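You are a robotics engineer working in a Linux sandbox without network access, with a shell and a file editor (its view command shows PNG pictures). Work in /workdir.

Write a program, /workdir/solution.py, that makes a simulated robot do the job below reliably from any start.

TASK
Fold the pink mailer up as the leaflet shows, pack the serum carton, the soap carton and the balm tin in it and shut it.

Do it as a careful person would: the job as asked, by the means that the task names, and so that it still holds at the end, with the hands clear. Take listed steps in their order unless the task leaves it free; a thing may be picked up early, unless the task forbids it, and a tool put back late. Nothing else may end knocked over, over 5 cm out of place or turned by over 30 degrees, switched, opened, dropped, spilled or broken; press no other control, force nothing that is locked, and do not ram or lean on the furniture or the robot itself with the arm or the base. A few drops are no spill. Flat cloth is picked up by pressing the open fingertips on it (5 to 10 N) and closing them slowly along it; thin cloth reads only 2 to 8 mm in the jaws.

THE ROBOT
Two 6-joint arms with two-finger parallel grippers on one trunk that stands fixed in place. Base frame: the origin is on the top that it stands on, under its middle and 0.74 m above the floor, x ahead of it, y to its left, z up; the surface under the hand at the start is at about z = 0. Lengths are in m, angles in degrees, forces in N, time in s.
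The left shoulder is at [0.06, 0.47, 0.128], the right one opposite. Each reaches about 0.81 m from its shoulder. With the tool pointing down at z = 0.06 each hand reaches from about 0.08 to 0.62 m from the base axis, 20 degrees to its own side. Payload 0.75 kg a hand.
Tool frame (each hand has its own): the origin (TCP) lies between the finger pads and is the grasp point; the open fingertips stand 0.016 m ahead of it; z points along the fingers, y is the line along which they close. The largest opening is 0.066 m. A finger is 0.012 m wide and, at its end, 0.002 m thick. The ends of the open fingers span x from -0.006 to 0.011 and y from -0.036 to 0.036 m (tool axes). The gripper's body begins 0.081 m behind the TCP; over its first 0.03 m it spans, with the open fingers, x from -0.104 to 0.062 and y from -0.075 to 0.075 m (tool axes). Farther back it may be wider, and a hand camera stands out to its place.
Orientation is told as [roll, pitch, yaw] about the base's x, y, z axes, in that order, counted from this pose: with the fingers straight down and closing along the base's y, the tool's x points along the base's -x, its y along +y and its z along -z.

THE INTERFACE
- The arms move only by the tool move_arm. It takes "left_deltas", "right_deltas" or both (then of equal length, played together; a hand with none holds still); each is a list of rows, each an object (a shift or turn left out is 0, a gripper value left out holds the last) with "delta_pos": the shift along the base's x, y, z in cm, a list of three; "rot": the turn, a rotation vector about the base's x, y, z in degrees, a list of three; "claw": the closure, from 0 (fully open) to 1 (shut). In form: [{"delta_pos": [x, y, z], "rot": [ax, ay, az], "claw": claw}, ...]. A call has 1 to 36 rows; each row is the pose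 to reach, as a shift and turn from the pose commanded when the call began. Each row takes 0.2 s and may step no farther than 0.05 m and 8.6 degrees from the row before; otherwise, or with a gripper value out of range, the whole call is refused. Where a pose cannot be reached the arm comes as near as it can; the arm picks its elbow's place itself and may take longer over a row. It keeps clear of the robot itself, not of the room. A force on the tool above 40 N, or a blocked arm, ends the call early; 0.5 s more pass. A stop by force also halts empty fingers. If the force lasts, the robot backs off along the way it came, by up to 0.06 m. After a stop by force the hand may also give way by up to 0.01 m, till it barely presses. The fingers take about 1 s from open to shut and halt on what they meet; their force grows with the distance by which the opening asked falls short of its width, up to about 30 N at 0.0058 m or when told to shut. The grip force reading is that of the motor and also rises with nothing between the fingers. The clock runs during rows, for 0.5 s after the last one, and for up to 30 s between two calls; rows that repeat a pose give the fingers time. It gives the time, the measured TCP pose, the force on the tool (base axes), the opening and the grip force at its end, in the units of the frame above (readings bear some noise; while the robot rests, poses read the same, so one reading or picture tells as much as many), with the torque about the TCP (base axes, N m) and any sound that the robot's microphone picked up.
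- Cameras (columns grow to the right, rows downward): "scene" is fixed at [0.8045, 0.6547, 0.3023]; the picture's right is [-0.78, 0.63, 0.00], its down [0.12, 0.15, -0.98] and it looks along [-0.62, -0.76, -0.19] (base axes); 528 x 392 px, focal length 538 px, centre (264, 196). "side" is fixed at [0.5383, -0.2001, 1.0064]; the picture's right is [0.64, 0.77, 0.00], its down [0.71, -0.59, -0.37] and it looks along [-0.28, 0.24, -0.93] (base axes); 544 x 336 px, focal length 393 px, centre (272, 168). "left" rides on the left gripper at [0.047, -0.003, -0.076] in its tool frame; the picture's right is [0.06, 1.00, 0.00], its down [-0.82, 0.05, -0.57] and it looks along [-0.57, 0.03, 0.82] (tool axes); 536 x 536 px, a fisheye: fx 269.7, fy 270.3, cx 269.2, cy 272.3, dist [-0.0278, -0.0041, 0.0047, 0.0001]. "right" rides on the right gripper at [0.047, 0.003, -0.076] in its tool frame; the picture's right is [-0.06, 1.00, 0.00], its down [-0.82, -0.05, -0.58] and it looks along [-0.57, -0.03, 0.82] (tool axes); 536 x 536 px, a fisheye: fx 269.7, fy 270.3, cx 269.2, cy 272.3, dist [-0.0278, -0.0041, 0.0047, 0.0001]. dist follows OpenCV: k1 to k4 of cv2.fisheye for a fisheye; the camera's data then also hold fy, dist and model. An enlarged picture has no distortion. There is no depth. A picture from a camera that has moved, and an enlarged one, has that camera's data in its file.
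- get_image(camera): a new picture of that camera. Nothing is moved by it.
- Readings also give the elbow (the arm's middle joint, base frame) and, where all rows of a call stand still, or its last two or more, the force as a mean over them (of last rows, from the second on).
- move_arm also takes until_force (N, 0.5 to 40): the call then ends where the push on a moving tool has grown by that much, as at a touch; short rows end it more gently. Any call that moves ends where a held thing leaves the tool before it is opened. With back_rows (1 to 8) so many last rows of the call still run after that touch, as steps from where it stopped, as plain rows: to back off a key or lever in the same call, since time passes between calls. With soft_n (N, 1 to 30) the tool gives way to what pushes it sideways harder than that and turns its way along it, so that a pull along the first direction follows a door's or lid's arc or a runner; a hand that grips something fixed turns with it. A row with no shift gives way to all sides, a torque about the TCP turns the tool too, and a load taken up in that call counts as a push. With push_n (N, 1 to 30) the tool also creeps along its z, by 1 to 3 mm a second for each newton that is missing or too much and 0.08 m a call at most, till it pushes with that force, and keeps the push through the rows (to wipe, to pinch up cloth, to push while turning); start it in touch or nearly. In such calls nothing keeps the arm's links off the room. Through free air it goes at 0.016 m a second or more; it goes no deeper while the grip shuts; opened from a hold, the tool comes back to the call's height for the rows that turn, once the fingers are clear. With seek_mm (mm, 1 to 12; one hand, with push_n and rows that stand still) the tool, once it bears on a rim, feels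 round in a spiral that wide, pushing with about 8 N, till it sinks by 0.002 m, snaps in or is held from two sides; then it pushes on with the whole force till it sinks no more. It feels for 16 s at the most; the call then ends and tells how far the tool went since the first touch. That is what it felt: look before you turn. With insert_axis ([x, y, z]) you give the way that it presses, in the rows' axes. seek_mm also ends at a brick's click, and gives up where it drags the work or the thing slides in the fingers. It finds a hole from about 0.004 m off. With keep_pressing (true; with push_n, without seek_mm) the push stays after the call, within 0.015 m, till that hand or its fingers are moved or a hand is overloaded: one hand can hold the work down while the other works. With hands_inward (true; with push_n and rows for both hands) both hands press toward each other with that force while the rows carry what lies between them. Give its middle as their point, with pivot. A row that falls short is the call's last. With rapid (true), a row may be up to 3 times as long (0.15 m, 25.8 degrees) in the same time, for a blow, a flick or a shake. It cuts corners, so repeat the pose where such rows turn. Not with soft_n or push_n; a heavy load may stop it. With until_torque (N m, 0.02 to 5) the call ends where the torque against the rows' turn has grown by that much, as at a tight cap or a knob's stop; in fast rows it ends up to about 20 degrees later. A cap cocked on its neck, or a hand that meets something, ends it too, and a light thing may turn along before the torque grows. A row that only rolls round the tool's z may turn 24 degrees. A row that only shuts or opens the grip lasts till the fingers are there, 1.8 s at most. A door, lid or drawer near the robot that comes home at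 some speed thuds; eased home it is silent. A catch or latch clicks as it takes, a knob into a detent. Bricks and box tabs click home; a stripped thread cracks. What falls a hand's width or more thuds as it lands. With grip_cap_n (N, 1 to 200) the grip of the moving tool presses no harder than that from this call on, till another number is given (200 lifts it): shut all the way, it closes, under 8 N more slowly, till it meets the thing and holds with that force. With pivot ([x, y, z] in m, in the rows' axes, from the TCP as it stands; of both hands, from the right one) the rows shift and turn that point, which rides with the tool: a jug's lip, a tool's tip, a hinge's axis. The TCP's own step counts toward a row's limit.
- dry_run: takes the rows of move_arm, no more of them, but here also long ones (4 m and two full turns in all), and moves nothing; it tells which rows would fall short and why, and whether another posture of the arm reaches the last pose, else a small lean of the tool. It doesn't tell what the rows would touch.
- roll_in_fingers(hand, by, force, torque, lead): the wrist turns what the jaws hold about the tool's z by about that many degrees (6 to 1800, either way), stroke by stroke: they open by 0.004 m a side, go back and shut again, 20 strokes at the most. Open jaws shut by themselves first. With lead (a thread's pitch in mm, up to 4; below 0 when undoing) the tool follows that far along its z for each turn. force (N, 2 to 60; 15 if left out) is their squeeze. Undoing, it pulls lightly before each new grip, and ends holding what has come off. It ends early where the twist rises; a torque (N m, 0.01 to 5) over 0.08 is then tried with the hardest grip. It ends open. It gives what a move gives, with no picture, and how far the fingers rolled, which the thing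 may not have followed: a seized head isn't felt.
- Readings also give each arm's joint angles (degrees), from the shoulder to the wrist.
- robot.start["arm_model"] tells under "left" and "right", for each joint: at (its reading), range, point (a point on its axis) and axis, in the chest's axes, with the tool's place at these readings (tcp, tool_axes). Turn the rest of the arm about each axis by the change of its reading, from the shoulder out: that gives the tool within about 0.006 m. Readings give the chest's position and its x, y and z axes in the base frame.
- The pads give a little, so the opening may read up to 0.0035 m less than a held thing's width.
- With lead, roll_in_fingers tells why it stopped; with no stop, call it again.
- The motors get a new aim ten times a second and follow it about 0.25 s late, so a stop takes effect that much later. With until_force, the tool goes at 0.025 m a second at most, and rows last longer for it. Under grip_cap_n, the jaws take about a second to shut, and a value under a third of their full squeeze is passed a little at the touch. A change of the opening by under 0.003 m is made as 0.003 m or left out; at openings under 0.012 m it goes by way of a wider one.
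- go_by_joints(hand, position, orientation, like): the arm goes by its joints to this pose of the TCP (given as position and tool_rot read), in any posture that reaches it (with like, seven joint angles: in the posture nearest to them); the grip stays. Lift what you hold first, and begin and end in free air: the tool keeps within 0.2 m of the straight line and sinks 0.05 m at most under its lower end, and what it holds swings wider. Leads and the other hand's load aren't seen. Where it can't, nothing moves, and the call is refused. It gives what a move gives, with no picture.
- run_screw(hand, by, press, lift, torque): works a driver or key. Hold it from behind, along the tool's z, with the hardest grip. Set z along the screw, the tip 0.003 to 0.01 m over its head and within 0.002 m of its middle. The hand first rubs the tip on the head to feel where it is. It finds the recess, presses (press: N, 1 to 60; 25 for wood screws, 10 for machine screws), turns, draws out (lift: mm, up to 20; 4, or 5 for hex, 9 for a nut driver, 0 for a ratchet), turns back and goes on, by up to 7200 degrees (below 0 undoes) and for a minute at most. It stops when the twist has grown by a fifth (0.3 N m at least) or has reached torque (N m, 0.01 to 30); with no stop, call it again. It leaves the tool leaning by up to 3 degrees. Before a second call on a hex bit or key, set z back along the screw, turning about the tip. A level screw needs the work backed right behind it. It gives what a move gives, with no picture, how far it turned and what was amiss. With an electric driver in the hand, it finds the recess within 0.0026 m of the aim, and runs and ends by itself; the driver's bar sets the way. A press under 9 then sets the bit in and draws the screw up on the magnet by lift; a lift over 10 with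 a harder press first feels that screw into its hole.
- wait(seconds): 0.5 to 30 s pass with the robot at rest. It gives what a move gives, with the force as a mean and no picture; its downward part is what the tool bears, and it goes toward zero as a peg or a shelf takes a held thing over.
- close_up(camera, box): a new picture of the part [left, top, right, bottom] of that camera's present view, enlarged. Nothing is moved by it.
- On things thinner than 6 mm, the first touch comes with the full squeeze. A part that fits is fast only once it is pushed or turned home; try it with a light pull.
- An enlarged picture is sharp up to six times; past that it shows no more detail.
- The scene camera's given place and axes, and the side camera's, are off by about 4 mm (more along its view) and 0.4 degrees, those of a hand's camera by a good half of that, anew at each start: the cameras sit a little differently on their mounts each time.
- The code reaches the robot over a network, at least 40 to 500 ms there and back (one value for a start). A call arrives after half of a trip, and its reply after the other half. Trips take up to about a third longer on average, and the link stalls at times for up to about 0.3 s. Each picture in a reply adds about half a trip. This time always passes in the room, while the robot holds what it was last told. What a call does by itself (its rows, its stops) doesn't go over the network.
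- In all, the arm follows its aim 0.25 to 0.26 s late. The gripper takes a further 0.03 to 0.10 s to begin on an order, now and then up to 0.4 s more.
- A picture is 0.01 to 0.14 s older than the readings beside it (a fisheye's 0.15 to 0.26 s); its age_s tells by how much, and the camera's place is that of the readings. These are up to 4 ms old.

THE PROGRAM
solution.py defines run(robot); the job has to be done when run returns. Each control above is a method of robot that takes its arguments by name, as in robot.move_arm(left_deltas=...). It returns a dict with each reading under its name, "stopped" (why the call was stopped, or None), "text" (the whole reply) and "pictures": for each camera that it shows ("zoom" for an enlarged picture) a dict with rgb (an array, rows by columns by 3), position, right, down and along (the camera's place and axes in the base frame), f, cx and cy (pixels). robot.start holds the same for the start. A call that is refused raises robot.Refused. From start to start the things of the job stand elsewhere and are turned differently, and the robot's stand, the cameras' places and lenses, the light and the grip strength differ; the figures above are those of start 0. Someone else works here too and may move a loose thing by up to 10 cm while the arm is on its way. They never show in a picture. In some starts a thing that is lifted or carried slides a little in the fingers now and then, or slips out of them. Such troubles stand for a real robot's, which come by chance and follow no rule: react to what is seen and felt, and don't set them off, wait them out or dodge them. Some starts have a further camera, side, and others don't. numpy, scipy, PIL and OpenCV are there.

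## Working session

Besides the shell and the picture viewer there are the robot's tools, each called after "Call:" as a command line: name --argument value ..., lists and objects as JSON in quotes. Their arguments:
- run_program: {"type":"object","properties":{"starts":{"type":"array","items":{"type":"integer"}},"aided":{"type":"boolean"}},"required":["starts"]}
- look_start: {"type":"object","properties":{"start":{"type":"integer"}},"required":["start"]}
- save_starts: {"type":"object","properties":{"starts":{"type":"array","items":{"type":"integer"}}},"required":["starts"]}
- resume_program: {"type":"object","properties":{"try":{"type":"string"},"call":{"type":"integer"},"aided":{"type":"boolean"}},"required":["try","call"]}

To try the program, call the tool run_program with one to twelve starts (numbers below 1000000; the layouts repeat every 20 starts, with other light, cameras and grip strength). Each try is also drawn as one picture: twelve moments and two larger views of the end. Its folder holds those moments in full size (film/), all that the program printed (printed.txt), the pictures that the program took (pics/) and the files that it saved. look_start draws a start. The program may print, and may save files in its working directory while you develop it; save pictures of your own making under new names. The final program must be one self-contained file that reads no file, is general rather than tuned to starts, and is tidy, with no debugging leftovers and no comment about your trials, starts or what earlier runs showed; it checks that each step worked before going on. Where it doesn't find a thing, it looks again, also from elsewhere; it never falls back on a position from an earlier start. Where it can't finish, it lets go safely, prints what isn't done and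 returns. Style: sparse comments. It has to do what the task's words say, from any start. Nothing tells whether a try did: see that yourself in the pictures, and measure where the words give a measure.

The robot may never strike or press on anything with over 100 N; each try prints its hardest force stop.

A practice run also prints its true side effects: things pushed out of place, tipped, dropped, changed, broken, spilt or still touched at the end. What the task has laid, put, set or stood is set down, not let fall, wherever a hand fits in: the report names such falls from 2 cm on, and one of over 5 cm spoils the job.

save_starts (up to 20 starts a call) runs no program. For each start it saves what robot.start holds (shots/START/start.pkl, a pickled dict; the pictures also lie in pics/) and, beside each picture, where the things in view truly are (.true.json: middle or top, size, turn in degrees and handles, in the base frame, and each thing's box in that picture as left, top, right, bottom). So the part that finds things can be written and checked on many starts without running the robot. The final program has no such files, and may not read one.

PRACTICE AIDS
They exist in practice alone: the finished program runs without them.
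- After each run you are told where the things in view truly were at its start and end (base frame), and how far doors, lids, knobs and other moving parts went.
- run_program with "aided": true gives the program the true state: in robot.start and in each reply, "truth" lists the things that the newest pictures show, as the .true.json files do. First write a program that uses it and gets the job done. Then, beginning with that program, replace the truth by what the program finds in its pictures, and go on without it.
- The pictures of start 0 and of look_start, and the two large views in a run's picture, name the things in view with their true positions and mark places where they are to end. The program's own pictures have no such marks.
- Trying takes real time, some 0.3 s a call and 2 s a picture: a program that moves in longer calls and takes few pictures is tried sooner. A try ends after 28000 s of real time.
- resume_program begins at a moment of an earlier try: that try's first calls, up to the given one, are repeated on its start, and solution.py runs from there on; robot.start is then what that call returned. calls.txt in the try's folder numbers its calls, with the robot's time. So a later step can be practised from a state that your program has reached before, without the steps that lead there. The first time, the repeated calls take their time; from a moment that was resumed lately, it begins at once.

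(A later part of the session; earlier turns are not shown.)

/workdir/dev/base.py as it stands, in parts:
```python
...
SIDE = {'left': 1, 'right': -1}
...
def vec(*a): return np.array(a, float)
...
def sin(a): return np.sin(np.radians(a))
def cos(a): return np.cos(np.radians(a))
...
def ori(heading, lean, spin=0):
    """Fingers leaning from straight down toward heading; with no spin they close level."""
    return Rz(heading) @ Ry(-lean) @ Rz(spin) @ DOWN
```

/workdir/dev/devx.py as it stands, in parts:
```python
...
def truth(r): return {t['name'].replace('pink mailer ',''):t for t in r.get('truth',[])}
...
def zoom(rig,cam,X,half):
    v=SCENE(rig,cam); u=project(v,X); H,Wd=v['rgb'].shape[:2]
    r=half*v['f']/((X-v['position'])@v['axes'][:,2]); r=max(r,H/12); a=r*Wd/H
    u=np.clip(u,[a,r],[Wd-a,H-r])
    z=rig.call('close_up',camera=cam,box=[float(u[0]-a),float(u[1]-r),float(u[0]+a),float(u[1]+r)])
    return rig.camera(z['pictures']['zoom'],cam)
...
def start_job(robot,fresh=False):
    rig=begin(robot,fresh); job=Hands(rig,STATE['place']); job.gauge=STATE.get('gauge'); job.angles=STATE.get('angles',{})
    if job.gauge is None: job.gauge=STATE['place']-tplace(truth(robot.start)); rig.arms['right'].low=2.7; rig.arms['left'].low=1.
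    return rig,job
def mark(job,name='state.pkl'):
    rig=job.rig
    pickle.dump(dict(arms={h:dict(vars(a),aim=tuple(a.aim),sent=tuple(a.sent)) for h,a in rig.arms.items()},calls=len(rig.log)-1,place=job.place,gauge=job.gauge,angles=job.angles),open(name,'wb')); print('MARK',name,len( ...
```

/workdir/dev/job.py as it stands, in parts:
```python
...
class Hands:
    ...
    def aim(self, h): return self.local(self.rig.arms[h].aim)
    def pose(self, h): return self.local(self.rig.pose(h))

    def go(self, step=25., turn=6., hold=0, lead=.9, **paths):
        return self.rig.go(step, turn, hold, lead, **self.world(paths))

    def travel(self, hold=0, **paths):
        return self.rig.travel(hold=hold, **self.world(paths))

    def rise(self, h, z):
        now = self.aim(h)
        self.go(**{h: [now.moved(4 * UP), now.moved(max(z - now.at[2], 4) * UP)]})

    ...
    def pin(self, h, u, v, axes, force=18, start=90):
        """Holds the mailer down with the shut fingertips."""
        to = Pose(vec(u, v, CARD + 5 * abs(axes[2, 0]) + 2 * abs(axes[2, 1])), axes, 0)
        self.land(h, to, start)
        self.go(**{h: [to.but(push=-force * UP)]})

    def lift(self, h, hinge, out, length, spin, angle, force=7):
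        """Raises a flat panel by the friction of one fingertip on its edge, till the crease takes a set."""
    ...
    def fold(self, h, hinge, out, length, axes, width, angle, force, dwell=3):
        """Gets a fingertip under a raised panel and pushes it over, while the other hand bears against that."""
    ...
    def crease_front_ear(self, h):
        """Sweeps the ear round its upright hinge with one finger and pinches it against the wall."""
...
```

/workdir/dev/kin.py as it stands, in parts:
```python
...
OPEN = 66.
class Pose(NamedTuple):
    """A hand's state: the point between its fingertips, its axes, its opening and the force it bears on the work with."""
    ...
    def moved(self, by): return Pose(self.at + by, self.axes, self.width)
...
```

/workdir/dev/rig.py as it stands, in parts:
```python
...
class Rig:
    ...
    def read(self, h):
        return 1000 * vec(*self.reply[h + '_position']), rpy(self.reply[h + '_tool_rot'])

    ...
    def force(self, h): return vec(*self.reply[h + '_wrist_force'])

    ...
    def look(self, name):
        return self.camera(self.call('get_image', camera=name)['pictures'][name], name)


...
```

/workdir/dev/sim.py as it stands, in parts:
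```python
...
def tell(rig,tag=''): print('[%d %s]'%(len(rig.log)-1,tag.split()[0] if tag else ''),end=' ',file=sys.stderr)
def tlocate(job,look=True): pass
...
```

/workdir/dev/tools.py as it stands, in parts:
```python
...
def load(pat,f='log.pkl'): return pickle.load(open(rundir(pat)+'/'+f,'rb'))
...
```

```bash
cd /workdir; cat dev/vision.py dev/calib.py dev/sim.py dev/handmodel.py dev/tools.py dev/h.py z; cat runs/034_start4/printed.txt | cut -c1-260
```

```text
# ---------------------------------------------------------------- seeing

def project(view, points):
    x, y, z = np.moveaxis((points - view['position']) @ view['axes'], -1, 0)
    if view.get('model') == 'fisheye':
        r = np.hypot(x, y) + 1e-9
        t = np.arctan2(r, z)
        s = t * np.polyval([*view['dist'][::-1], 1], t * t) / r
    else:
        s = 1 / np.maximum(z, 1.)
    return np.stack([view['cx'] + view['f'] * x * s, view['cy'] + view.get('fy', view['f']) * y * s], -1)


def rays(view, pixels):
    x, y = (pixels[..., 0] - view['cx']) / view['f'], (pixels[..., 1] - view['cy']) / view.get('fy', view['f'])
    z = np.ones_like(x)
    if view.get('model') == 'fisheye':
        t = r = np.hypot(x, y) + 1e-9
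        for _ in range(5):
            t = r / np.polyval([*view['dist'][::-1], 1], t * t)
        x, y, z = x / r * np.sin(t), y / r * np.sin(t), np.cos(t)
    d = np.stack([x, y, z], -1) @ view['axes'].T
    return d / np.linalg.norm(d, axis=-1, keepdims=True)


def sample(image, pixels, outside=np.nan):
    return ndi.map_coordinates(image, [pixels[..., 1] - .5, pixels[..., 0] - .5], order=1, cval=outside)


def shifted(view, change):
    return dict(view, position=view['position'] + change[:3], axes=rv(change[3:6]) @ view['axes'])


def develop(view):
    """Adds maps of pinkness (0 on grey, 1 on the mailer) and of brightness (1 on the table)."""
    if 'pink' not in view:
        rgb = cv2.GaussianBlur(view['rgb'].astype(np.float32), (0, 0), .7) + 6
        red, blue, light = np.log(rgb[..., 0] / rgb[..., 1]), np.log(rgb[..., 2] / rgb[..., 1]), rgb.mean(2)
        lit = light > .6 * np.percentile(light, 85)
        grey = lit & (red < np.percentile(red[lit], 5) + .2)
        red, blue = red - np.median(red[grey]), blue - np.median(blue[grey])
        view['pink'] = np.clip((red + 2 * np.minimum(blue, 0)) / .4, 0, 1.3)
        view['light'] = light / np.percentile(light[lit], 60)
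    return view


def flat_blank(scale):
    mask = np.zeros((int(640 * scale),) * 2, np.float32)
    for *_, outline in PANELS.values():
        cv2.fillPoly(mask, [np.round(((outline[:, ::-1] + 320) * scale - .5) * 16).astype(np.int32)], 1, shift=4)
    return mask


def rim_points():
    mask, points, normals = flat_blank(2), [], []
    def solid(p): return mask[int((p[0] + 320) * 2), int((p[1] + 320) * 2)] > 0
    for *_, outline in PANELS.values():
        for a, b in zip(outline, np.roll(outline, -1, 0)):
            along = unit(b - a)
            for s in np.arange(3, np.linalg.norm(b - a) - 2, 5):
                for n in (along[::-1] * [1, -1], along[::-1] * [-1, 1]):
                    p = a + s * along
                    if solid(p - 1.5 * n) and not solid(p + 1.5 * n) and not solid(p + 7 * n):
                        points.append((*p, CARD))
                        normals.append((*n, 0))
    return vec(*points), vec(*normals)


RIM, RIM_NORMALS = rim_points()


def spot_blank(views):
    """Slides the blank's shape over the table as the views show it; gives its place and how much of it is seen."""
    cell = 5
    x, y = np.meshgrid(np.arange(-250, 800, cell), np.arange(-700, 700, cell), indexing='ij')
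    table = np.stack([x + cell / 2, y + cell / 2, 0 * x + CARD], -1)
    votes = np.zeros(x.shape, np.float32)
    for view in map(develop, views):
        at = project(view, table)
        pink, light = sample(view['pink'], at, 0), sample(view['light'], at, 0)
        votes += np.where(light < .35, 0, np.where(pink > .5, 1, np.where(light > .6, -1, 0))) * (x > -30)
    shape, best = flat_blank(1 / cell), (-np.inf, None)
    shape -= .5 * (cv2.dilate(shape, np.ones((9, 9))) - shape)
    for heading in range(-180, 180, 3):
        turned = cv2.warpAffine(shape, cv2.getRotationMatrix2D((63.5, 63.5), heading, 1), shape.shape)
        score = cv2.matchTemplate(votes, turned, cv2.TM_CCORR)
        i, j = np.unravel_index(score.argmax(), score.shape)
        if score[i, j] > best[0]:
            best = score[i, j], vec(x[i, j] + 320, y[i, j] + 320, heading)
    return best[1], best[0] / shape.clip(0).sum()


def fit_view(view, place, reach=(26, 18, 12, 7, 4, 3)):
    """Finds where the camera stands relative to the flat blank, from the blank's rim."""
    develop(view)
    p, R = placed(place)
    points, outward = p + RIM @ R.T, RIM_NORMALS @ R.T
    change, rows = np.zeros(6), np.arange(len(points))
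    for wide in reach:
        now = shifted(view, change)
        at = project(now, points)
        normal = (project(now, points + np.cross(outward, UP)) - at)[:, ::-1] * [1, -1]
        normal *= np.sign(((project(now, points + outward) - at) * normal).sum(1, keepdims=True))
        normal /= np.linalg.norm(normal, axis=1, keepdims=True) + 1e-9
        steps = np.arange(-wide - 3, wide + 3.01, .5)
        line = at[:, None] + normal[:, None] * steps[:, None]
        pink, light = sample(view['pink'], line), sample(view['light'], line, 0)
        drop = np.nan_to_num((pink * light.clip(0, .5) * 2)[:, :-4] - (pink * light.clip(0, .5) * 2)[:, 4:])
        k = drop[:, 4:-4].argmax(1) + 4
        a, b, c = drop[rows, k - 1], drop[rows, k], drop[rows, k + 1]
        good = (b > .22) & (light[rows, k + 8] > .55 * light[rows, k - 4]) & (light[rows, k - 4] > .3)
        if good.sum() < 30:
            return None
        target = at + normal * (steps[k + 2] + np.clip(.25 * (a - c) / np.minimum(a - 2 * b + c, -1e-6), -.5, .5))[:, None]
        fit = least_squares(lambda x: np.r_[((project(shifted(view, x), points[good]) - target[good]) * normal[good]).sum(1),
                                            x[:3] / 60, x[3:] / 10], change, loss='cauchy', f_scale=wide / 6)
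        change = fit.x
    close = abs(fit.fun[:-6]) < .8
    if close.sum() < 45 or close.mean() < .6:
        return None
    found = shifted(view, change)
    spread = np.linalg.inv(fit.jac.T @ fit.jac) * .7 ** 2 + np.diag([.4] * 3 + [.08] * 3) ** 2
    return dict(view=view, position=R.T @ (found['position'] - p), axes=R.T @ found['axes'],
                weight=np.linalg.inv(np.linalg.cholesky(spread)), count=close.sum())


def solve_offsets(sights, place):
    """The mailer's place, and each arm's joint offsets and camera seat, that best explain the sights."""
    prior = np.tile([2, 1.5, 2, 4, 3, 2] + [2] * 3 + [.25] * 3, 2)

    def errors(x):
        (p, R), out = placed(x[:3]), [x[3:] / prior]
        for sight in sights:
            view = sight['view']
            if view['name'] in HANDS:
                own = x[3:].reshape(2, 12)[HANDS.index(view['name'])]
                at, axes = seated(view, own[:6], own[6:])
                out.append(sight['weight'] @ np.r_[p + R @ sight['position'] - at, vr(R @ sight['axes'] @ axes.T)])
            else:
                out.append(np.r_[(p + R @ sight['position'] - view['position']) / 5, vr(R @ sight['axes'] @ view['axes'].T) / .4])
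        return np.concatenate(out)
    fit = least_squares(errors, np.r_[place, np.zeros(24)], loss='soft_l1', f_scale=2)
    return fit.x[:3], fit.x[3:].reshape(2, 12), np.sqrt(np.mean(fit.fun ** 2))


PARK = {h: Pose(vec(300, 400 * SIDE[h], 200), ori(-60 * SIDE[h], 0)) for h in HANDS}


def survey_poses(h, place):
    """Tool poses that show the blank from many sides."""
    p, R = placed(place)
    home, poses = atan(*(p - shoulder(h))[1::-1]), []
    for heading, lean, spin, away, u, v in ((0, 10, 0, 200, -30, 0), (50, 35, -40, 170, -20, 20), (0, 35, 80, 150, -30, -30),
                                            (-50, 35, 40, 170, 0, 0), (0, 30, -80, 130, 0, 60), (0, 0, -130, 150, 0, 20),
                                            (0, 45, 0, 130, -20, 50), (0, 0, 60, 120, -10, 40)):
        turn = ori(home + heading * SIDE[h], lean, spin * SIDE[h])
        at = p + R @ [u, v * SIDE[h], 0] - turn @ [-.12 * away, 0, away]
        at[0] = max(at[0], 215)
        while margin(h, Pose(at, turn)) < 8 and np.linalg.norm((at - shoulder(h))[:2]) > 350:
            at[:2] += 10 * unit((shoulder(h) - at)[:2])
        if margin(h, Pose(at, turn)) > 0:
            poses.append(Pose(at, turn))
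    return poses


def calibrate(rig):
    for h in HANDS:
        rig.jump(h, PARK[h])
    scene = rig.look('scene')
    place, seen = spot_blank([scene])
    print('spot', place, seen)
    sights = []
    for h in ('right', 'left'):
        for pose in survey_poses(h, place):
            rig.travel(hold=3, **{h: [pose]})
            view = rig.look(h)
            known = any(s['view']['name'] == h for s in sights)
            sight = fit_view(view, place if known else spot_blank([view])[0])
            print(h, sight and sight['count'], rig.miss(h).round(1), end='; ')
            if sight:
                sights.append(sight)
                place, own, rms = solve_offsets(sights, place)
                for name, values in zip(HANDS, own):
                    rig.arms[name].offset, rig.arms[name].mount = values[:6], values[6:]
                    rig.arms[name].aim = rig.pose(name)
        rig.travel(**{h: [PARK[h]]})
    print('\nplace', place.round(1), own.round(1), rms)
    return place


# offline dry run of solution.py against an ideal robot: catches exceptions, reach and hand-to-hand clearance
import sys,pickle,os,io,contextlib
os.makedirs('/tmp/dry',exist_ok=True); os.chdir('/tmp/dry')
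exec(compile(open('/workdir/solution.py').read(),'/workdir/solution.py','exec'))
exec(open('/workdir/dev/handmodel.py').read())
start=pickle.load(open('/workdir/runs/023_start4/log.pkl','rb'))[0][2]
class Ideal:
    class Refused(Exception): pass
    def __init__(s):
        s.plan={}; s.done=0; s.start=start; s.n=0; s.t=0; s.rig=None; s.key=None; s.tree=None
        s.cmd={h:(1000*vec(*start[h+'_position']),rpy(start[h+'_tool_rot'])) for h in HANDS}; s.w={h:66. for h in HANDS}
        if len(sys.argv)>1 and sys.argv[1]=='resume':
            s.cmd={h:STATE['arms'][h]['sent'][:2] for h in HANDS}; s.w={h:STATE['arms'][h]['sent'][2] for h in HANDS}; s.start=s.reply()
    def reply(s):
        r=dict(start,t=s.t,stopped=None,text='')
        for h in HANDS:
            p,R=s.cmd[h]
            if s.rig:
                q=ik(h,p,R); a=s.rig.arms[h]; sag,band=droop(h,q,a.aim.push); p,R=fk(h,q+sag-a.way*band*.9-a.trim)
            r[h+'_position']=list(p/1000); r[h+'_tool_rot']=list(Rotation.from_matrix(R@DOWN).as_euler('xyz',degrees=True)); r[h+'_grip_width']=s.w[h]/1000
        return r
    def move_arm(s,left_deltas=None,right_deltas=None,**k):
        s.n+=1; base=dict(s.cmd); worst=(99,0); near={}; low={}
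        job=JOB[0] if JOB else None; key=job and (tuple(job.angles.items()),tuple(job.place))
        if job and key!=s.key: s.key=key; X,s.names=panel_points(job.angles,job.place); s.tree=cKDTree(X) if len(X) else None
        for i in range(len(left_deltas or right_deltas)):
            for h,d in (('left',left_deltas),('right',right_deltas)):
                if d: s.cmd[h]=(base[h][0]+10*vec(*d[i]['delta_pos']),rv(d[i]['rot'])@base[h][1]); s.w[h]=66*(1-d[i]['claw'])
            s.t+=.2
            true={}
            for h in HANDS:
                q=ik(h,*s.cmd[h]); a=s.rig.arms[h]; push=(s.plan[h][s.done+i].push if h in s.plan and s.done+i<len(s.plan[h]) else a.aim.push)
                true[h]=fk(h,q+droop(h,q,push)[0]+a.offset); true[h]=(true[h][0]-a.low*UP,true[h][1])
            worst=min(worst,(clearance({h:Pose(p+R@TIP,R,s.w[h]) for h,(p,R) in true.items()}),i))
            for h,(p,R) in true.items():
                P=hand_points(h,Pose(p+R@TIP,R,s.w[h])); body=((P-p-R@TIP)@R[:,2]<-70)
                low[h]=min(low.get(h,99),P[body,2].min())
                if s.tree is not None and (left_deltas if h=='left' else right_deltas):
                    d,k=s.tree.query(P,distance_upper_bound=30); a=d.argmin()
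                    if d[a]<near.get(h,(7,))[0]: near[h]=(d[a],sname(s.names[k[a]]),i,(P[a]-p-R@TIP)@R)
        s.done+=i+1
        for h,v in near.items(): print('\n!! call',s.n,h,'%.0f from %s row %d at'%v[:3],v[3].round(),file=sys.stderr)
        for h,v in low.items():
            if v<8: print('\n!! call',s.n,h,'body at z %.0f'%v,file=sys.stderr)
        s.t+=.5
        if worst[0]<15: print('\n!! call',s.n,'hands clear by %.0f at row %d'%worst,file=sys.stderr)
        return s.reply()
    def go_by_joints(s,hand,position,orientation): s.n+=1; s.cmd[hand]=(1000*vec(*position),rpy(orientation)); return s.reply()
    def wait(s,seconds): s.n+=1; s.t+=seconds; return s.reply()
    def get_image(s,camera): s.n+=1; return s.reply()
    def close_up(s,camera,box): s.n+=1; r=s.reply(); r['pictures']={'zoom':r['pictures'][camera]}; return r
_i=Rig.__init__
def _init(self,robot): _i(self,robot); robot.rig=self
Rig.__init__=_init
JOB=[]
_h=Hands.__init__
def _hinit(self,*a): _h(self,*a); JOB[:]=[self]
Hands.__init__=_hinit
_g=Rig.go
def _go(self,step=25.,turn=6.,hold=0,lead=.9,**paths):
    self.robot.plan=divided(paths,{h:self.arms[h].aim for h in paths},step,turn); self.robot.done=0
    r=_g(self,step,turn,hold,lead,**paths); self.robot.plan={}; return r
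Rig.go=_go
_ta=tangles
def tangles(r): return {k:45. for k in _ta(r)}
def tell(rig,tag=''): print('[%d %s]'%(len(rig.log)-1,tag.split()[0] if tag else ''),end=' ',file=sys.stderr)
def tlocate(job,look=True): pass
R=Ideal()
with contextlib.redirect_stdout(io.StringIO()): run(R)
print('\ndry ok',R.n,'calls',round(R.t),'s')
from scipy.spatial import cKDTree
def _box(x0,x1,y0,y1,z0,z1,st=8):
    g=[np.linspace(a,b,max(2,int(abs(b-a)/st)+1)) for a,b in ((x0,x1),(y0,y1),(z0,z1))]
    P=np.stack(np.meshgrid(*g,indexing='ij'),-1); m=np.ones(P.shape[:3],bool); m[1:-1,1:-1,1:-1]=False
    return P[m]
_BODY=np.r_[_box(-33,33,-75,75,-112,-88),_box(15,58,-11,11,-104,-80),_box(-125,-72,-25,25,-148,-97),_box(-72,-30,-15,15,-150,-125),_box(-32,32,-32,32,-245,-112,12)]
def _finger(w):
    out=[]
    for z in np.arange(0,-89,-4.):
        x0,x1=-np.interp(-z,[0,58],[5,31]),np.interp(-z,[0,58],[5,24]); y0=w/2+np.interp(-z,[0,58],[0,5.5]); y1=w/2+np.interp(-z,[0,45],[2,24])
        out+=[(x,y*s,z) for x in np.linspace(x0,x1,4) for y in (y0,y1) for s in (1,-1)]
    return np.array(out)
def hand_points(h,pose,arm=True):
    P=pose.at+np.r_[_BODY,_finger(pose.width)]@pose.axes.T
    return P
def clearance(poses):
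    if np.linalg.norm(poses['left'].at-poses['right'].at)>380: return 99
    return cKDTree(hand_points('left',poses['left'])).query(hand_points('right',poses['right']),distance_upper_bound=99)[0].min()

def panel_points(angles,place,least=8):
    F=frames(angles,placed(place)); out=[]; names=[]
    for n,v in PANELS.items():
        P=v[3]; g=np.stack(np.meshgrid(np.arange(P[:,0].min(),P[:,0].max()+.1,4),np.arange(P[:,1].min(),P[:,1].max()+.1,4)),-1).reshape(-1,2)
        g=np.array([p for p in g if cv2.pointPolygonTest(P.astype(np.float32),tuple(map(float,p)),True)>-.5]+list(P))
        X=F[n][0]+np.c_[g,np.full(len(g),1.5)]@F[n][1].T; X=X[X[:,2]>least]; out+=list(X); names+=[n]*len(X)
    return np.array(out).reshape(-1,3),names
import sys,glob,json,os
from PIL import Image, ImageDraw
_d=os.path.dirname(os.path.abspath(__file__))
for _f in open(_d+'/LIB').read().split(): exec(compile(open(_d+'/'+_f).read(),_f,'exec'))
sys.path.insert(0,_d+'/..')
from sheet import sheet
def rundir(pat): return sorted(glob.glob('/workdir/runs/'+pat))[-1]
def load(pat,f='log.pkl'): return pickle.load(open(rundir(pat)+'/'+f,'rb'))
def dense(P,step=4.):
    out=[]
    for a,b in zip(P,np.roll(P,-1,0)):
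        n=max(1,int(np.linalg.norm(b-a)/step)); out+=[a+(b-a)*k/n for k in range(n)]
    return np.array(out)
def overlay(c,place,q={},scale=1,gain=1.0):
    im=cv2.resize(np.clip(c['rgb']*gain,0,255).astype(np.uint8),None,fx=scale,fy=scale,interpolation=cv2.INTER_CUBIC)
    F=frames(q,placed(place))
    for n,P in [(n,v[3]) for n,v in PANELS.items()]+[('floor',s) for s in SLOTS]:
        P=dense(P); X=F[n][0]+np.c_[P,np.full(len(P),CARD/2)]@F[n][1].T
        uv=project(c,X)*scale-0.5
        if np.abs(uv).max()<5000: cv2.polylines(im,[np.round(uv*16).astype(np.int32)],True,(0,255,0),1,cv2.LINE_AA,4)
    return im
class Fake:
    def __init__(s,start): s.start=start
def zooms(pat,cols=4,scale=.75,gain=1.5,kind='zoom',pick=None):
    fs=[f for f in sorted(glob.glob(rundir(pat)+'/pics/*'+kind+'.png')) if '/000_' not in f]
    if pick is not None: fs=[fs[i] for i in pick]
    sheet([np.clip(np.array(Image.open(f))[...,:3]*gain,0,255).astype(np.uint8) for f in fs],min(cols,len(fs)),'/workdir/v/a.png',scale,[os.path.basename(f)[:-4] for f in fs])
def trace(pat,h,a,b,state='state.pkl',low=None):
    log=load(pat); S=load(pat,state); rig=Rig(Fake(log[0][2])); restore(rig,S)
    if low is not None: rig.arms[h].low=low
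    pl=None
    for i,(n,args,r) in enumerate(log):
        T=truth(r)
        if 'pink mailer' in T: pl=tplace(T)+S['gauge']
        if a<=i<=b and 'left_position' in r:
            rig.reply=r; p,R=rig.pose(h)[:2]; P,M=placed(pl); w=rig.width(h)
            tips=sorted([M.T@(p+s*R[:,1]*w/2-P) for s in (1,-1)],key=lambda x:x[2])
            print(i,n[:4],len(args.get(h+'_deltas',[])),tips[0],tips[1],rig.force(h),'%.0f'%w,' '.join('%s=%.1f'%(sname(k),v) for k,v in tangles(r).items() if abs(v)>.45))
def commands(log,h,sent=None):
    """(index, list of commanded joint rows, actual joints, reply) for each move"""
    rd=lambda r:(1000*vec(*r[h+'_position']),rpy(r[h+'_tool_rot']))
    sent=sent or rd(log[0][2]); out=[]
    for i,(n,a,r) in enumerate(log):
        if n=='go_by_joints' and a['hand']==h:
            sent=(1000*vec(*a['position']),rpy(a['orientation'])); out.append((i,[ik(h,*sent)],ik(h,*rd(r)),r))
        if n=='move_arm' and a.get(h+'_deltas'):
            rows=[(sent[0]+10*vec(*d['delta_pos']),rv(d['rot'])@sent[1]) for d in a[h+'_deltas']]; sent=rows[-1]
            out.append((i,[ik(h,*x) for x in rows],ik(h,*rd(r)),r))
            if r['stopped'] or 'measured one' in r['text']: sent=rd(r)
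    return out
exec(open('/workdir/dev/tools.py').read().replace("os.path.abspath(__file__)","'/workdir/dev/tools.py'"))
#!/bin/bash
cd /workdir/dev; p=$1; shift; python3 -c "
from tools import *
zooms('$p*',$*)"
land left 1.1 [ 0.1 -1.8  5.1]; 8 pinned [ 277.  -127.2    3.4] z2 t0 
land right 2.8 [-1.8 -0.7 10.9]; 16 top [-2.7 -9.3  4.1] [ 276.2 -125.8    3.2] z2 t0 frea-=43.9
17 lifted [ 276.4 -125.8    3.2] z2 t0 frea-=20.1
land left 1.0 [0.  1.9 8.7]; 25 pinned [ 276.2 -124.8    3.2] z2 t0 frea-=20.1
28 wedged [ 4.4 -8.4 -0.2] [ 277. -124.    4.] z2 t0 frea-=36.8 front=5.4
29 raised [ 3.2 -7.9 -5.2] [ 276.8 -123.     3.8] z2 t0 frea-=32.9 front=64.1
30 wedge [ 276.6 -123.     3.8] z2 t0 frea-=21.5 front=29.7
land left 0.9 [ 0.8 -0.8  6.4]; 39 pinned [ 276.2 -123.     3.8] z2 t0 frea-=21.5 front=29.6
MARK s0.pkl 39
42 pressed [16.  -5.4  7. ] [10.1 -1.6 16.3] [-3.3  1.9 25.5] [ 274.  -123.2    3.4] z2 t0 baea+=1.2 baea-=0.5 frea+=-24.0 frea-=-25.1 front=146.0
43 front [ 274.  -123.2    3.4] z2 t0 baea+=1.2 baea-=0.5 frea+=-10.3 frea-=-3.5 front=76.5 to+=0.7
MARK s1.pkl 44
land left 0.4 [-1.2  1.8  6.7]; 50 pinned [ 273.9 -122.7    3.4] z2 t0 baea+=1.2 baea-=0.5 frea+=-10.3 frea-=-3.5 front=76.5 to+=0.7 wi+=1.3
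land right 1.6 [-1.1 -1.1 12.3]; 57 top [  0.2 -10.9   8.1] [ 274.  -122.9    3.4] z2 t0 baea+=1.2 baea-=49.4 to+=0.6 wi+=1.3
58 lifted [ 274.  -122.9    3.4] z2 t0 baea+=1.2 baea-=22.9 to+=0.6 wi+=1.3
61 pressed [-0.3 -0.2  1.3] [ -1.8 -10.1  11.7] [-1.2  2.5 23.5] [ 274.  -122.9    3.4] z2 t0 baea+=1.2 baea-=172.0 to+=0.6 wi+=1.3
62 ear [ 274.  -122.9    3.4] z2 t0 baea+=1.2 baea-=92.5 to+=0.6 wi+=1.3
land left 0.3 [0.9 0.6 6.5]; 71 pinned [ 274.  -123.     3.5] z2 t0 baea+=1.2 baea-=92.5 frea+=-10.3 front=76.5 to+=0.6
73 swept [ 273.  -123.     2.9] z2 t0 baea+=1.2 frea+=-10.3 frea-=132.6 front=79.7 to+=0.6 to-=1.3
74 pinched 7.0 [ 273.  -123.     2.9] z2 t0 baea+=1.2 baea-=92.5 frea+=-10.3 frea-=172.0 front=85.1 to+=0.6 to-=1.3
77 front ear [ 273.  -123.     2.9] z2 t0 baea+=1.2 frea+=-10.3 frea-=94.1 front=75.2 to+=0.6 to-=1.3
land right 2.0 [-2.7 -2.4 17.3]; 85 top [-2.  -3.5  0.5] [ 273.  -123.     2.9] z2 t0 baea+=1.1 baea-=92.5 frea+=-10.2 frea-=94.1 front=75.2 in-=16.4 ou-=4.3 to+=0.6 to-=76.7
86 lifted [ 273.  -123.     2.9] z2 t0 baea+=1.1 baea-=92.5 frea+=-10.2 frea-=94.1 front=75.2 in-=13.1 ou-=15.3 to+=0.6 to-=78.9
MARK s2.pkl 87
land right 1.4 [ 1.  -0.2  9.3]; land left 1.1 [-1.2  0.2  8.8]; 104 top [-0.9  4.4  1.3] [ 273.  -122.     2.9] z2 t0 baea+=58.1 baea-=92.4 frea-=94.1 to+=0.6 wi+=1.2
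105 lifted [ 273.  -122.     2.9] z2 t0 baea+=26.2 baea-=92.4 frea-=94.1 to+=0.6 wi+=1.2
108 pressed [-0.5 -0.1  1.1] [-1.   5.5  6.2] [-1.8 -0.8 21.9] [ 273.  -122.3    2.9] z2 t0 baea+=172.0 baea-=92.4 frea-=94.1 to+=0.6 to-=39.7 wi+=1.2
109 ear [ 273.  -122.3    2.9] z2 t0 baea+=92.7 baea-=92.4 frea-=94.1 to+=0.6 wi+=1.2
land right 1.5 [-0.8 -2.  13.3]; 117 pinned [ 272.2 -123.     2.9] z2 t0 baea+=92.7 baea-=92.4 frea-=94.1 front=75.2 in-=4.8 to+=0.6 to-=39.7
119 swept [ 272.  -123.     2.9] z2 t0 baea-=92.4 frea+=131.4 frea-=94.1 front=78.7 in-=4.8 to+=0.6 to-=39.7
120 pinched 7.4 [ 272.2 -123.     2.9] z2 t0 baea+=92.7 baea-=92.4 frea+=172.0 frea-=94.1 front=88.9 in-=4.8 to+=0.6 to-=39.7
123 front ear [ 272.2 -123.     2.9] z2 t0 baea+=92.7 baea-=92.4 frea+=93.8 frea-=94.0 front=74.7 in-=4.8 to+=0.6 to-=39.7
land left 1.0 [ 1.1 -0.2  9.9]; 131 top [-1.5  4.6  0.6] [ 272.  -124.4    3. ] z2 t0 baea+=92.6 baea-=92.4 frea+=93.8 frea-=94.0 front=74.7 in+=85.0 ou+=5.0 to+=15.9 to-=39.7
132 lifted [ 272.  -124.4    3. ] z2 t0 baea+=92.6 baea-=92.4 frea+=93.8 frea-=94.0 front=74.7 in+=82.4 ou+=17.5 to+=12.1 to-=39.7
MARK s3.pkl 133
134  [ 272.  -124.4    3. ] z2 t0 baea+=92.6 baea-=92.4 frea+=93.8 frea-=94.0 front=74.7 in+=43.0 in-=4.8 ou+=2.2 to-=39.7
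MARK state.pkl 134
```

View /workdir/start0/pics/000_side.png

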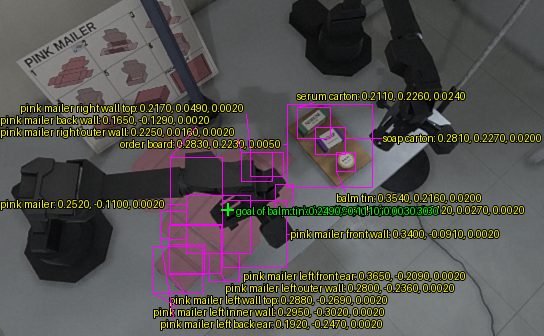

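```bash
cd /workdir; ls runs/034_start4 runs/034_start4/pics runs/034_start4/film; python3 - <<'E'
exec(open('/workdir/dev/h.py').read())
log=load('034*')
T=truth(log[-1][2])
for k,v in T.items(): print(k,{a:b for a,b in v.items() if a not in('name','box','boxes')})
print(log[-2][2]['text'][:1500])
E
```

```text
runs/034_start4:
calls.txt
film
film.png
log.pkl
pics
printed.txt
s0.pkl
s1.pkl
s2.pkl
s3.pkl
solution.py
state.pkl

runs/034_start4/film:
00_0s.png
01_13s.png
02_36s.png
03_59s.png
04_70s.png
05_90s.png
06_110s.png
07_131s.png
08_164s.png
09_195s.png
10_231s.png
11_254s.png

runs/034_start4/pics:
000_left.json
000_left.png
000_right.json
000_right.png
000_scene.json
000_scene.png
000_side.json
000_side.png
010_scene.json
010_scene.png
030_scene.json
030_scene.png
048_scene.json
048_scene.png
063_scene.json
063_scene.png
090_scene.json
090_scene.png
119_scene.json
119_scene.png
143_scene.json
143_scene.png
162_scene.json
162_scene.png
pink mailer {'centre': [0.272, -0.124, 0.002], 'size': [0.196, 0.118, 0.003], 'yaw': 93.0, 'tilt': 0, 'foot_top_z': [0.0, 0.003]}
serum carton {'centre': [0.198, 0.23, 0.024], 'size': [0.096, 0.029, 0.029], 'yaw': 88.0, 'tilt': 0, 'foot_top_z': [0.009, 0.038]}
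inside {'top': [0.268, -0.125, 0.003], 'size': [0.152, 0.091], 'yaw': 93.0}
soap carton {'centre': [0.268, 0.228, 0.02], 'size': [0.068, 0.044, 0.022], 'yaw': 81.0, 'tilt': 0, 'foot_top_z': [0.009, 0.031]}
balm tin {'centre': [0.341, 0.213, 0.02], 'size': [0.048, 0.048, 0.022], 'yaw': 85.0, 'tilt': 0, 'foot_top_z': [0.009, 0.031]}
left front ear {'centre': [0.319, -0.215, 0.037], 'handles': [[0.297, -0.215, 0.038]], 'moves': 'turns', 'axis': [-0.26, -0.01, -0.96], 'pivot': [0.344, -0.216, 0.032], 'now': 94.0, 'shut_open': [90.0, 0.0]}
back wall {'centre': [0.183, -0.129, 0.002], 'moves': 'turns', 'axis': [-0.05, 1.0, 0.0], 'pivot': [0.213, -0.128, 0.002], 'now': 0.0, 'shut_open': [90.0, 0.0]}
left back ear {'centre': [0.189, -0.223, 0.028], 'handles': [[0.193, -0.222, 0.048]], 'moves': 'turns', 'axis': [-1.0, -0.05, 0.0], 'pivot': [0.187, -0.224, 0.002], 'now': 92.4, 'shut_open': [90.0, 0.0]}
left outer wall {'centre': [0.279, -0.253, 0.002], 'moves': 'turns', 'axis': [-1.0, -0.05, 0.0], 'pivot': [0.277, -0.223, 0.002], 'now': 0.2, 'shut_open': [90.0, 0.0]}
front wall {'centre': [0.339, -0.121, 0.031], 'moves': 'turns', 'axis': [0.05, -1.0, 0.0], 'pivot': [0.331, -0.121, 0.002], 'now': 74.7, 'shut_open': [90.0, 0.0]}
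left wall top {'centre': [0.281, -0.286, 0.004], 'moves': 'turns', 'axis': [-1.0, -0.05, 0.0], 'pivot': [0.281, -0.283, 0.002], 'now': 39.7, 'shut_open': [90.0, 0.0]}
right front ear {'centre': [0.309, -0.029, 0.037], 'handles': [[0.288, -0.032, 0.038]], 'moves': 'turns', 'axis': [0.26, 0.01, 0.96], 'pivot': [0.334, -0.026, 0.032], 'now': 93.8, 'shut_open': [90.0, 0.0]}
right inner wall {'centre': [0.262, 0.061, 0.027], 'handles': [[0.262, 0.076, 0.043]], 'moves': 'turns', 'axis': [1.0, 0.05, 0.0], 'pivot': [0.263, 0.041, 0.004], 'now': 43.0, 'shut_open': [90.0, 0.0]}
right back ear {'centre': [0.179, -0.036, 0.028], 'handles': [[0.183, -0.036, 0.048]], 'moves': 'turns', 'axis': [1.0, 0.05, 0.0], 'pivot': [0.177, -0.034, 0.002], 'now': 92.6, 'shut_open': [90.0, 0.0]}
right outer wall {'centre': [0.265, 0.004, 0.003], 'moves': 'turns', 'axis': [1.0, 0.05, 0.0], 'pivot': [0.267, -0.026, 0.002], 'now': 2.2, 'shut_open': [90.0, 0.0]}
left inner wall {'centre': [0.282, -0.31, 0.027], 'handles': [[0.283, -0.326, 0.043]], 'moves': 'turns', 'axis': [-1.0, -0.05, 0.0], 'pivot': [0.281, -0.289, 0.006], 'now': 4.8, 'shut_open': [90.0, 0.0]}
t: 253.8
left_position: [0.251, -0.0069, 0.1453]
left_tool_rot: [-9.0, -1.7, 0.9]
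left_wrist_force: [0.7, 0.1, -1.8]
left_wrist_torque: [0.02, -0.03, -0.05]
left_grip_width: 0.0419
left_gripper_force: 0.0
left_joint angles: [67.5, 25.8, 0.0, 69.9, 1.8, 75.3, 67.9]
left_elbow: [0.1298, 0.3, 0.372]
right_position: [0.2537, -0.1634, 0.0184]
right_tool_rot: [1.4, 9.2, -85.6]
right_wrist_force: [0.1, 1.3, 26.2]
right_wrist_torque: [-0.01, 0.02, 0.04]
right_grip_width: 0.0
right_gripper_force: 25.8
right_joint angles: [55.1, 9.7, 0.0, 121.7, 7.2, 40.8, 135.6]
right_elbow: [0.1219, -0.38, 0.4142]
left joints allow a turn about the tool's z of: [240.0, -100.0]
chest position: [-0.0001, -0.0001, 0.1281]
chest axes: [[1.0, 0.0, 0.0002], [0.0, 1.0, -0.0001], [-0.0002, 0.0001, 1.0]]
```

View /workdir/runs/034_start4/film.png

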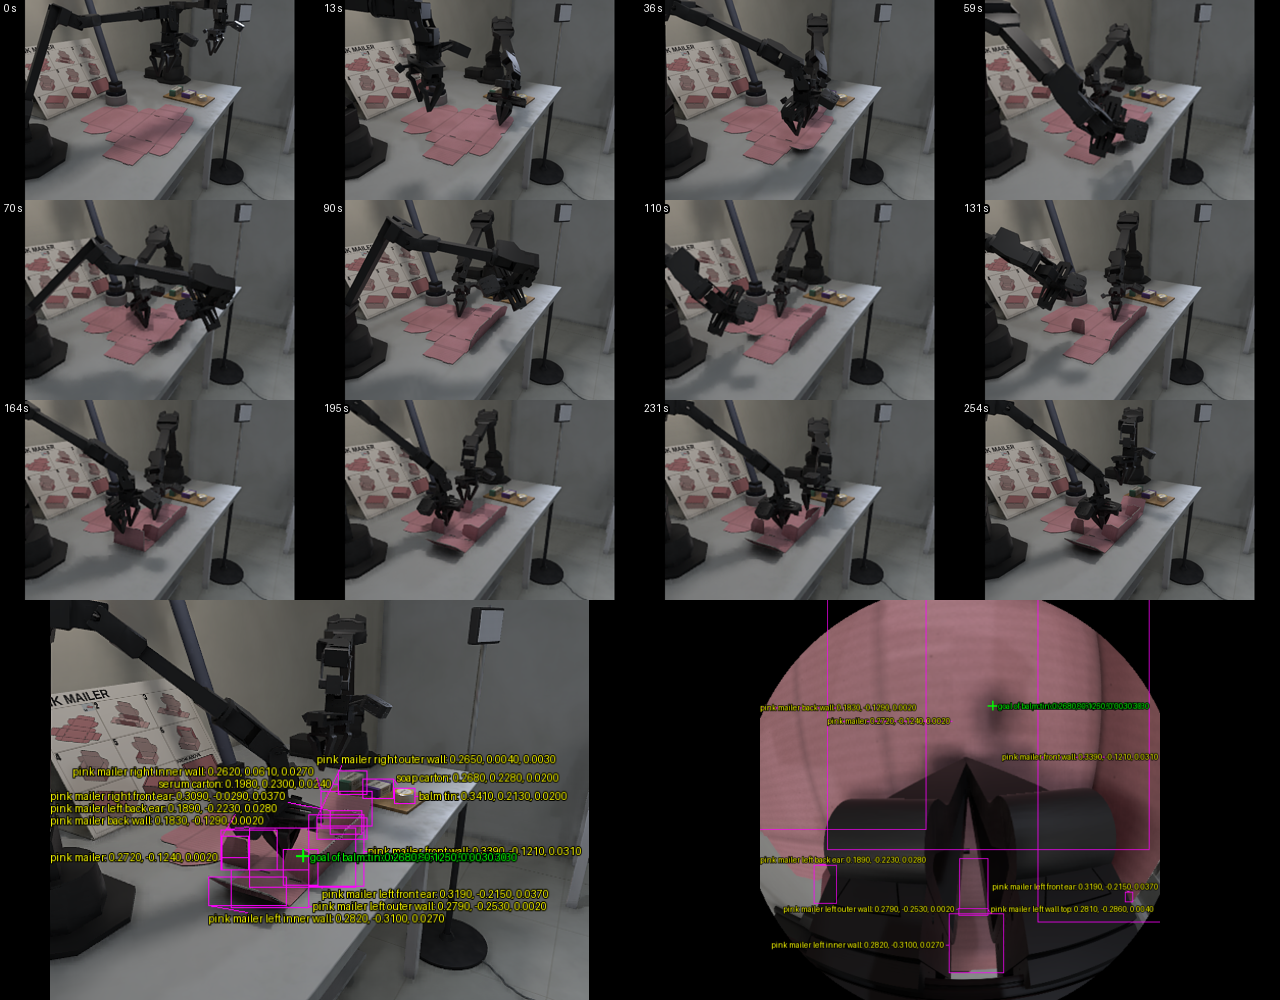

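```bash
cd /workdir; cat >> dev/job.py <<'E'

    def on_side(self, h, outer, bend, u=8, opening=OPEN, press=1.):
        """One finger on the inner wall and, once that is bent far enough, the other behind the outer wall."""
        s = SIDE[h]
        def way(a): return vec(0, s * cos(a), sin(a))
        lean = np.interp(bend, [70, 90, 135], [48, 35, 0])
        tip = (vec(u, 98 * s, 1.5) + 61.5 * way(outer) + 6 * way(outer + bend / 2) + 1.5 * way(outer + bend - 90)
               + np.interp(bend, [40, 70, 135, 180], [46, 40, 40, 45]) * way(outer + bend))
        width = min(opening, (99.5 - s * tip[1]) / cos(lean) if bend > 70 else OPEN)
        push = 4 * way(outer + bend + 90) * [0, bend < 90, 1] * press
        return Pose(tip - way(180 - lean) * width / 2, ori(-90 * s, lean, -90 * s), width, push)

    def raise_side(self, h):
        """Gets under the lifted inner wall and pushes it up until the outer wall stands."""
        s = SIDE[h]
        low = self.on_side(h, 0, 10, opening=0, press=0)
        self.travel(**{h: [low.moved(vec(0, 45 * s, 50))]})
        self.go(step=15, **{h: [low.moved(vec(0, 30 * s, 0))]})
        self.go(step=8, **{h: [low] + [self.on_side(h, a, 35, opening=np.interp(a, [15, 45], [0, OPEN]), press=.6) for a in range(0, 91, 6)]})
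        self.tell('side up %s' % (self.pose(h).at - self.aim(h).at))

    def roll(self, h, start, end, hold=0):
        self.go(step=5, turn=4, hold=hold, **{h: [self.on_side(h, 90, b) for b in np.linspace(start, end, abs(end - start) // 6 + 1)]})
        self.tell('rolled %d %s %.1f %s' % (end, self.pose(h).at - self.aim(h).at, self.rig.width(h), self.rig.force(h)))

    def on_back_ear(self, h, angle, width=0, press=1.):
        along, out = vec(-cos(angle), 0, sin(angle)), vec(sin(angle), 0, cos(angle))
        at = vec(-59, 94.5 * SIDE[h], 1.5) + 15 * along + 45 * out
        push = vec(np.interp(angle, [0, 20, 45, 75], [0, 5, 3.5, 0]), 0, -np.interp(angle, [0, 20, 45, 75], [0, 8, 9, 8.5]))
        return Pose(at, ori(180, np.interp(angle, [0, 85], [-12, 15])), width, push * press)
E
cat > dev/g1.py <<'E'
def repin(job,h,u,v,axes,start=20):
    job.rise(h,start); job.pin(h,u,v,axes,start=start); tlocate(job); job.tell('pinned')
def back_ear(job,h):
    s=SIDE[h]; a=(h,vec(-88,94.5*s,0),vec(0,s,0),55.8)
    job.lift(*a,90*s,62); job.tell('lifted')
    job.fold(*a,ori(-90*s,42,90*s),0,173,2,3); job.tell('ear'); job.rise(h,130); job.angles['back ear',s]=93
def front_ear(job,h):
    A=job.angles; del A['front']
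    job.crease_front_ear(h); job.tell('front ear'); A['front']=85; A['front ear',SIDE[h]]=93
def run(robot):
    rig,job=start_job(robot); A=job.angles
    try:
        job.fold('right',vec(59,-22,0),vec(1,0,0),61.3,ori(150,45,90),0,170,10); job.tell('front'); job.rise('right',130); mark(job,'s1.pkl')
        A['front']=85; A['front ear',-1]=0
        grip=ori(-65,35,90)
        repin(job,'left',-88,45,grip); job.travel(right=[Pose(vec(0,-180,110),ori(90,8,-90))])
        back_ear(job,'right')
        repin(job,'left',-18,45,grip)
        front_ear(job,'right')
        job.lift('right',vec(-18,162.5*-1,0),vec(0,-1,0),62.7,-90,70,9); job.tell('lifted'); job.rise('right',90)
        repin(job,'left',-5,10,grip); mark(job,'s2.pkl')
        job.raise_side('right'); job.roll('right',35,80); job.roll('right',80,120,5); zoom(rig,'scene',vec(272,-200,50),110)
        job.roll('right',120,60); job.go(step=12,right=[job.on_side('right',a,55,press=0) for a in (75,60,45,30)]); job.tell('let go')
        job.rise('right',140); A['outer',-1]=45; A['inner',-1]=55
        rig.look('scene'); job.tell()
    finally: mark(job); pickle.dump(rig.log,open('log.pkl','wb'))
E
./mk g1.py '034*' s0.pkl; python3 dev/sim.py resume
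```

```text
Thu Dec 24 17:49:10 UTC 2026[3 pressed] [4 front] [10 pinned] [17 top] [18 lifted] [21 pressed] [22 ear] [28 pinned] [30 swept] [31 pinched] [34 front] [40 top] [41 lifted] 
!! call 46 left 4 from frea+ row 4 at [-107.   25.  -97.]

!! call 47 left 4 from frea+ row 1 at [-107.   25.  -97.]
[47 pinned] [50 side] 
!! call 51 right 5 from frea- row 12 at [ 5. 30. -0.]
[51 rolled] Traceback (most recent call last):
  File "/workdir/dev/sim.py", line 69, in <module>
    with contextlib.redirect_stdout(io.StringIO()): run(R)
                                                    ~~~^^^
  File "/workdir/solution.py", line 726, in run
    job.raise_side('right'); job.roll('right',35,80); job.roll('right',80,120,5); zoom(rig,'scene',vec(272,-200,50),110)
                                                      ~~~~~~~~^^^^^^^^^^^^^^^^^^
  File "/workdir/solution.py", line 639, in roll
    self.go(step=5, turn=4, hold=hold, **{h: [self.on_side(h, 90, b) for b in np.linspace(start, end, abs(end - start) // 6 + 1)]})
    ~~~~~~~^^^^^^^^^^^^^^^^^^^^^^^^^^^^^^^^^^^^^^^^^^^^^^^^^^^^^^^^^^^^^^^^^^^^^^^^^^^^^^^^^^^^^^^^^^^^^^^^^^^^^^^^^^^^^^^^^^^^^^^^
  File "/workdir/solution.py", line 540, in go
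    return self.rig.go(step, turn, hold, lead, **self.world(paths))
           ~~~~~~~~~~~^^^^^^^^^^^^^^^^^^^^^^^^^^^^^^^^^^^^^^^^^^^^^
  File "/workdir/dev/sim.py", line 62, in _go
    r=_g(self,step,turn,hold,lead,**paths); self.robot.plan={}; return r
  File "/workdir/solution.py", line 206, in go
    raise Stuck('the %s hand cannot reach %s %s' % (h, to.at.round(), q.round()))
Stuck: the right hand cannot reach [ 283. -200.   53.] [ 33.  -2. 134.  49.  39. 172.]
```

```bash
cd /workdir; sed -i 's/ori(-90 \* s, lean, -90 \* s), width, push)/ori(-90 * s, lean, 90 * s), width, push)/' dev/job.py; sed -i "s/repin(job,'left',-5,10,grip)/repin(job,'left',-12,12,ori(-75,30,90))/" dev/g1.py; ./mk g1.py '034*' s0.pkl; python3 dev/sim.py resume
```

```text
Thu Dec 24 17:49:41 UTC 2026

dry ok 57 calls 122 s[3 pressed] [4 front] [10 pinned] [17 top] [18 lifted] [21 pressed] [22 ear] [28 pinned] [30 swept] [31 pinched] [34 front] [40 top] [41 lifted] [47 pinned] [50 side] 
!! call 51 right 5 from frea- row 12 at [ -5. -30.   0.]
[51 rolled] 
!! call 52 right 5 from frea- row 2 at [ -5. -29.  -0.]
[52 rolled] 
!! call 54 right 6 from frea- row 0 at [ -5. -21.  -0.]
[54 rolled] [55 let] [57 ] 
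```

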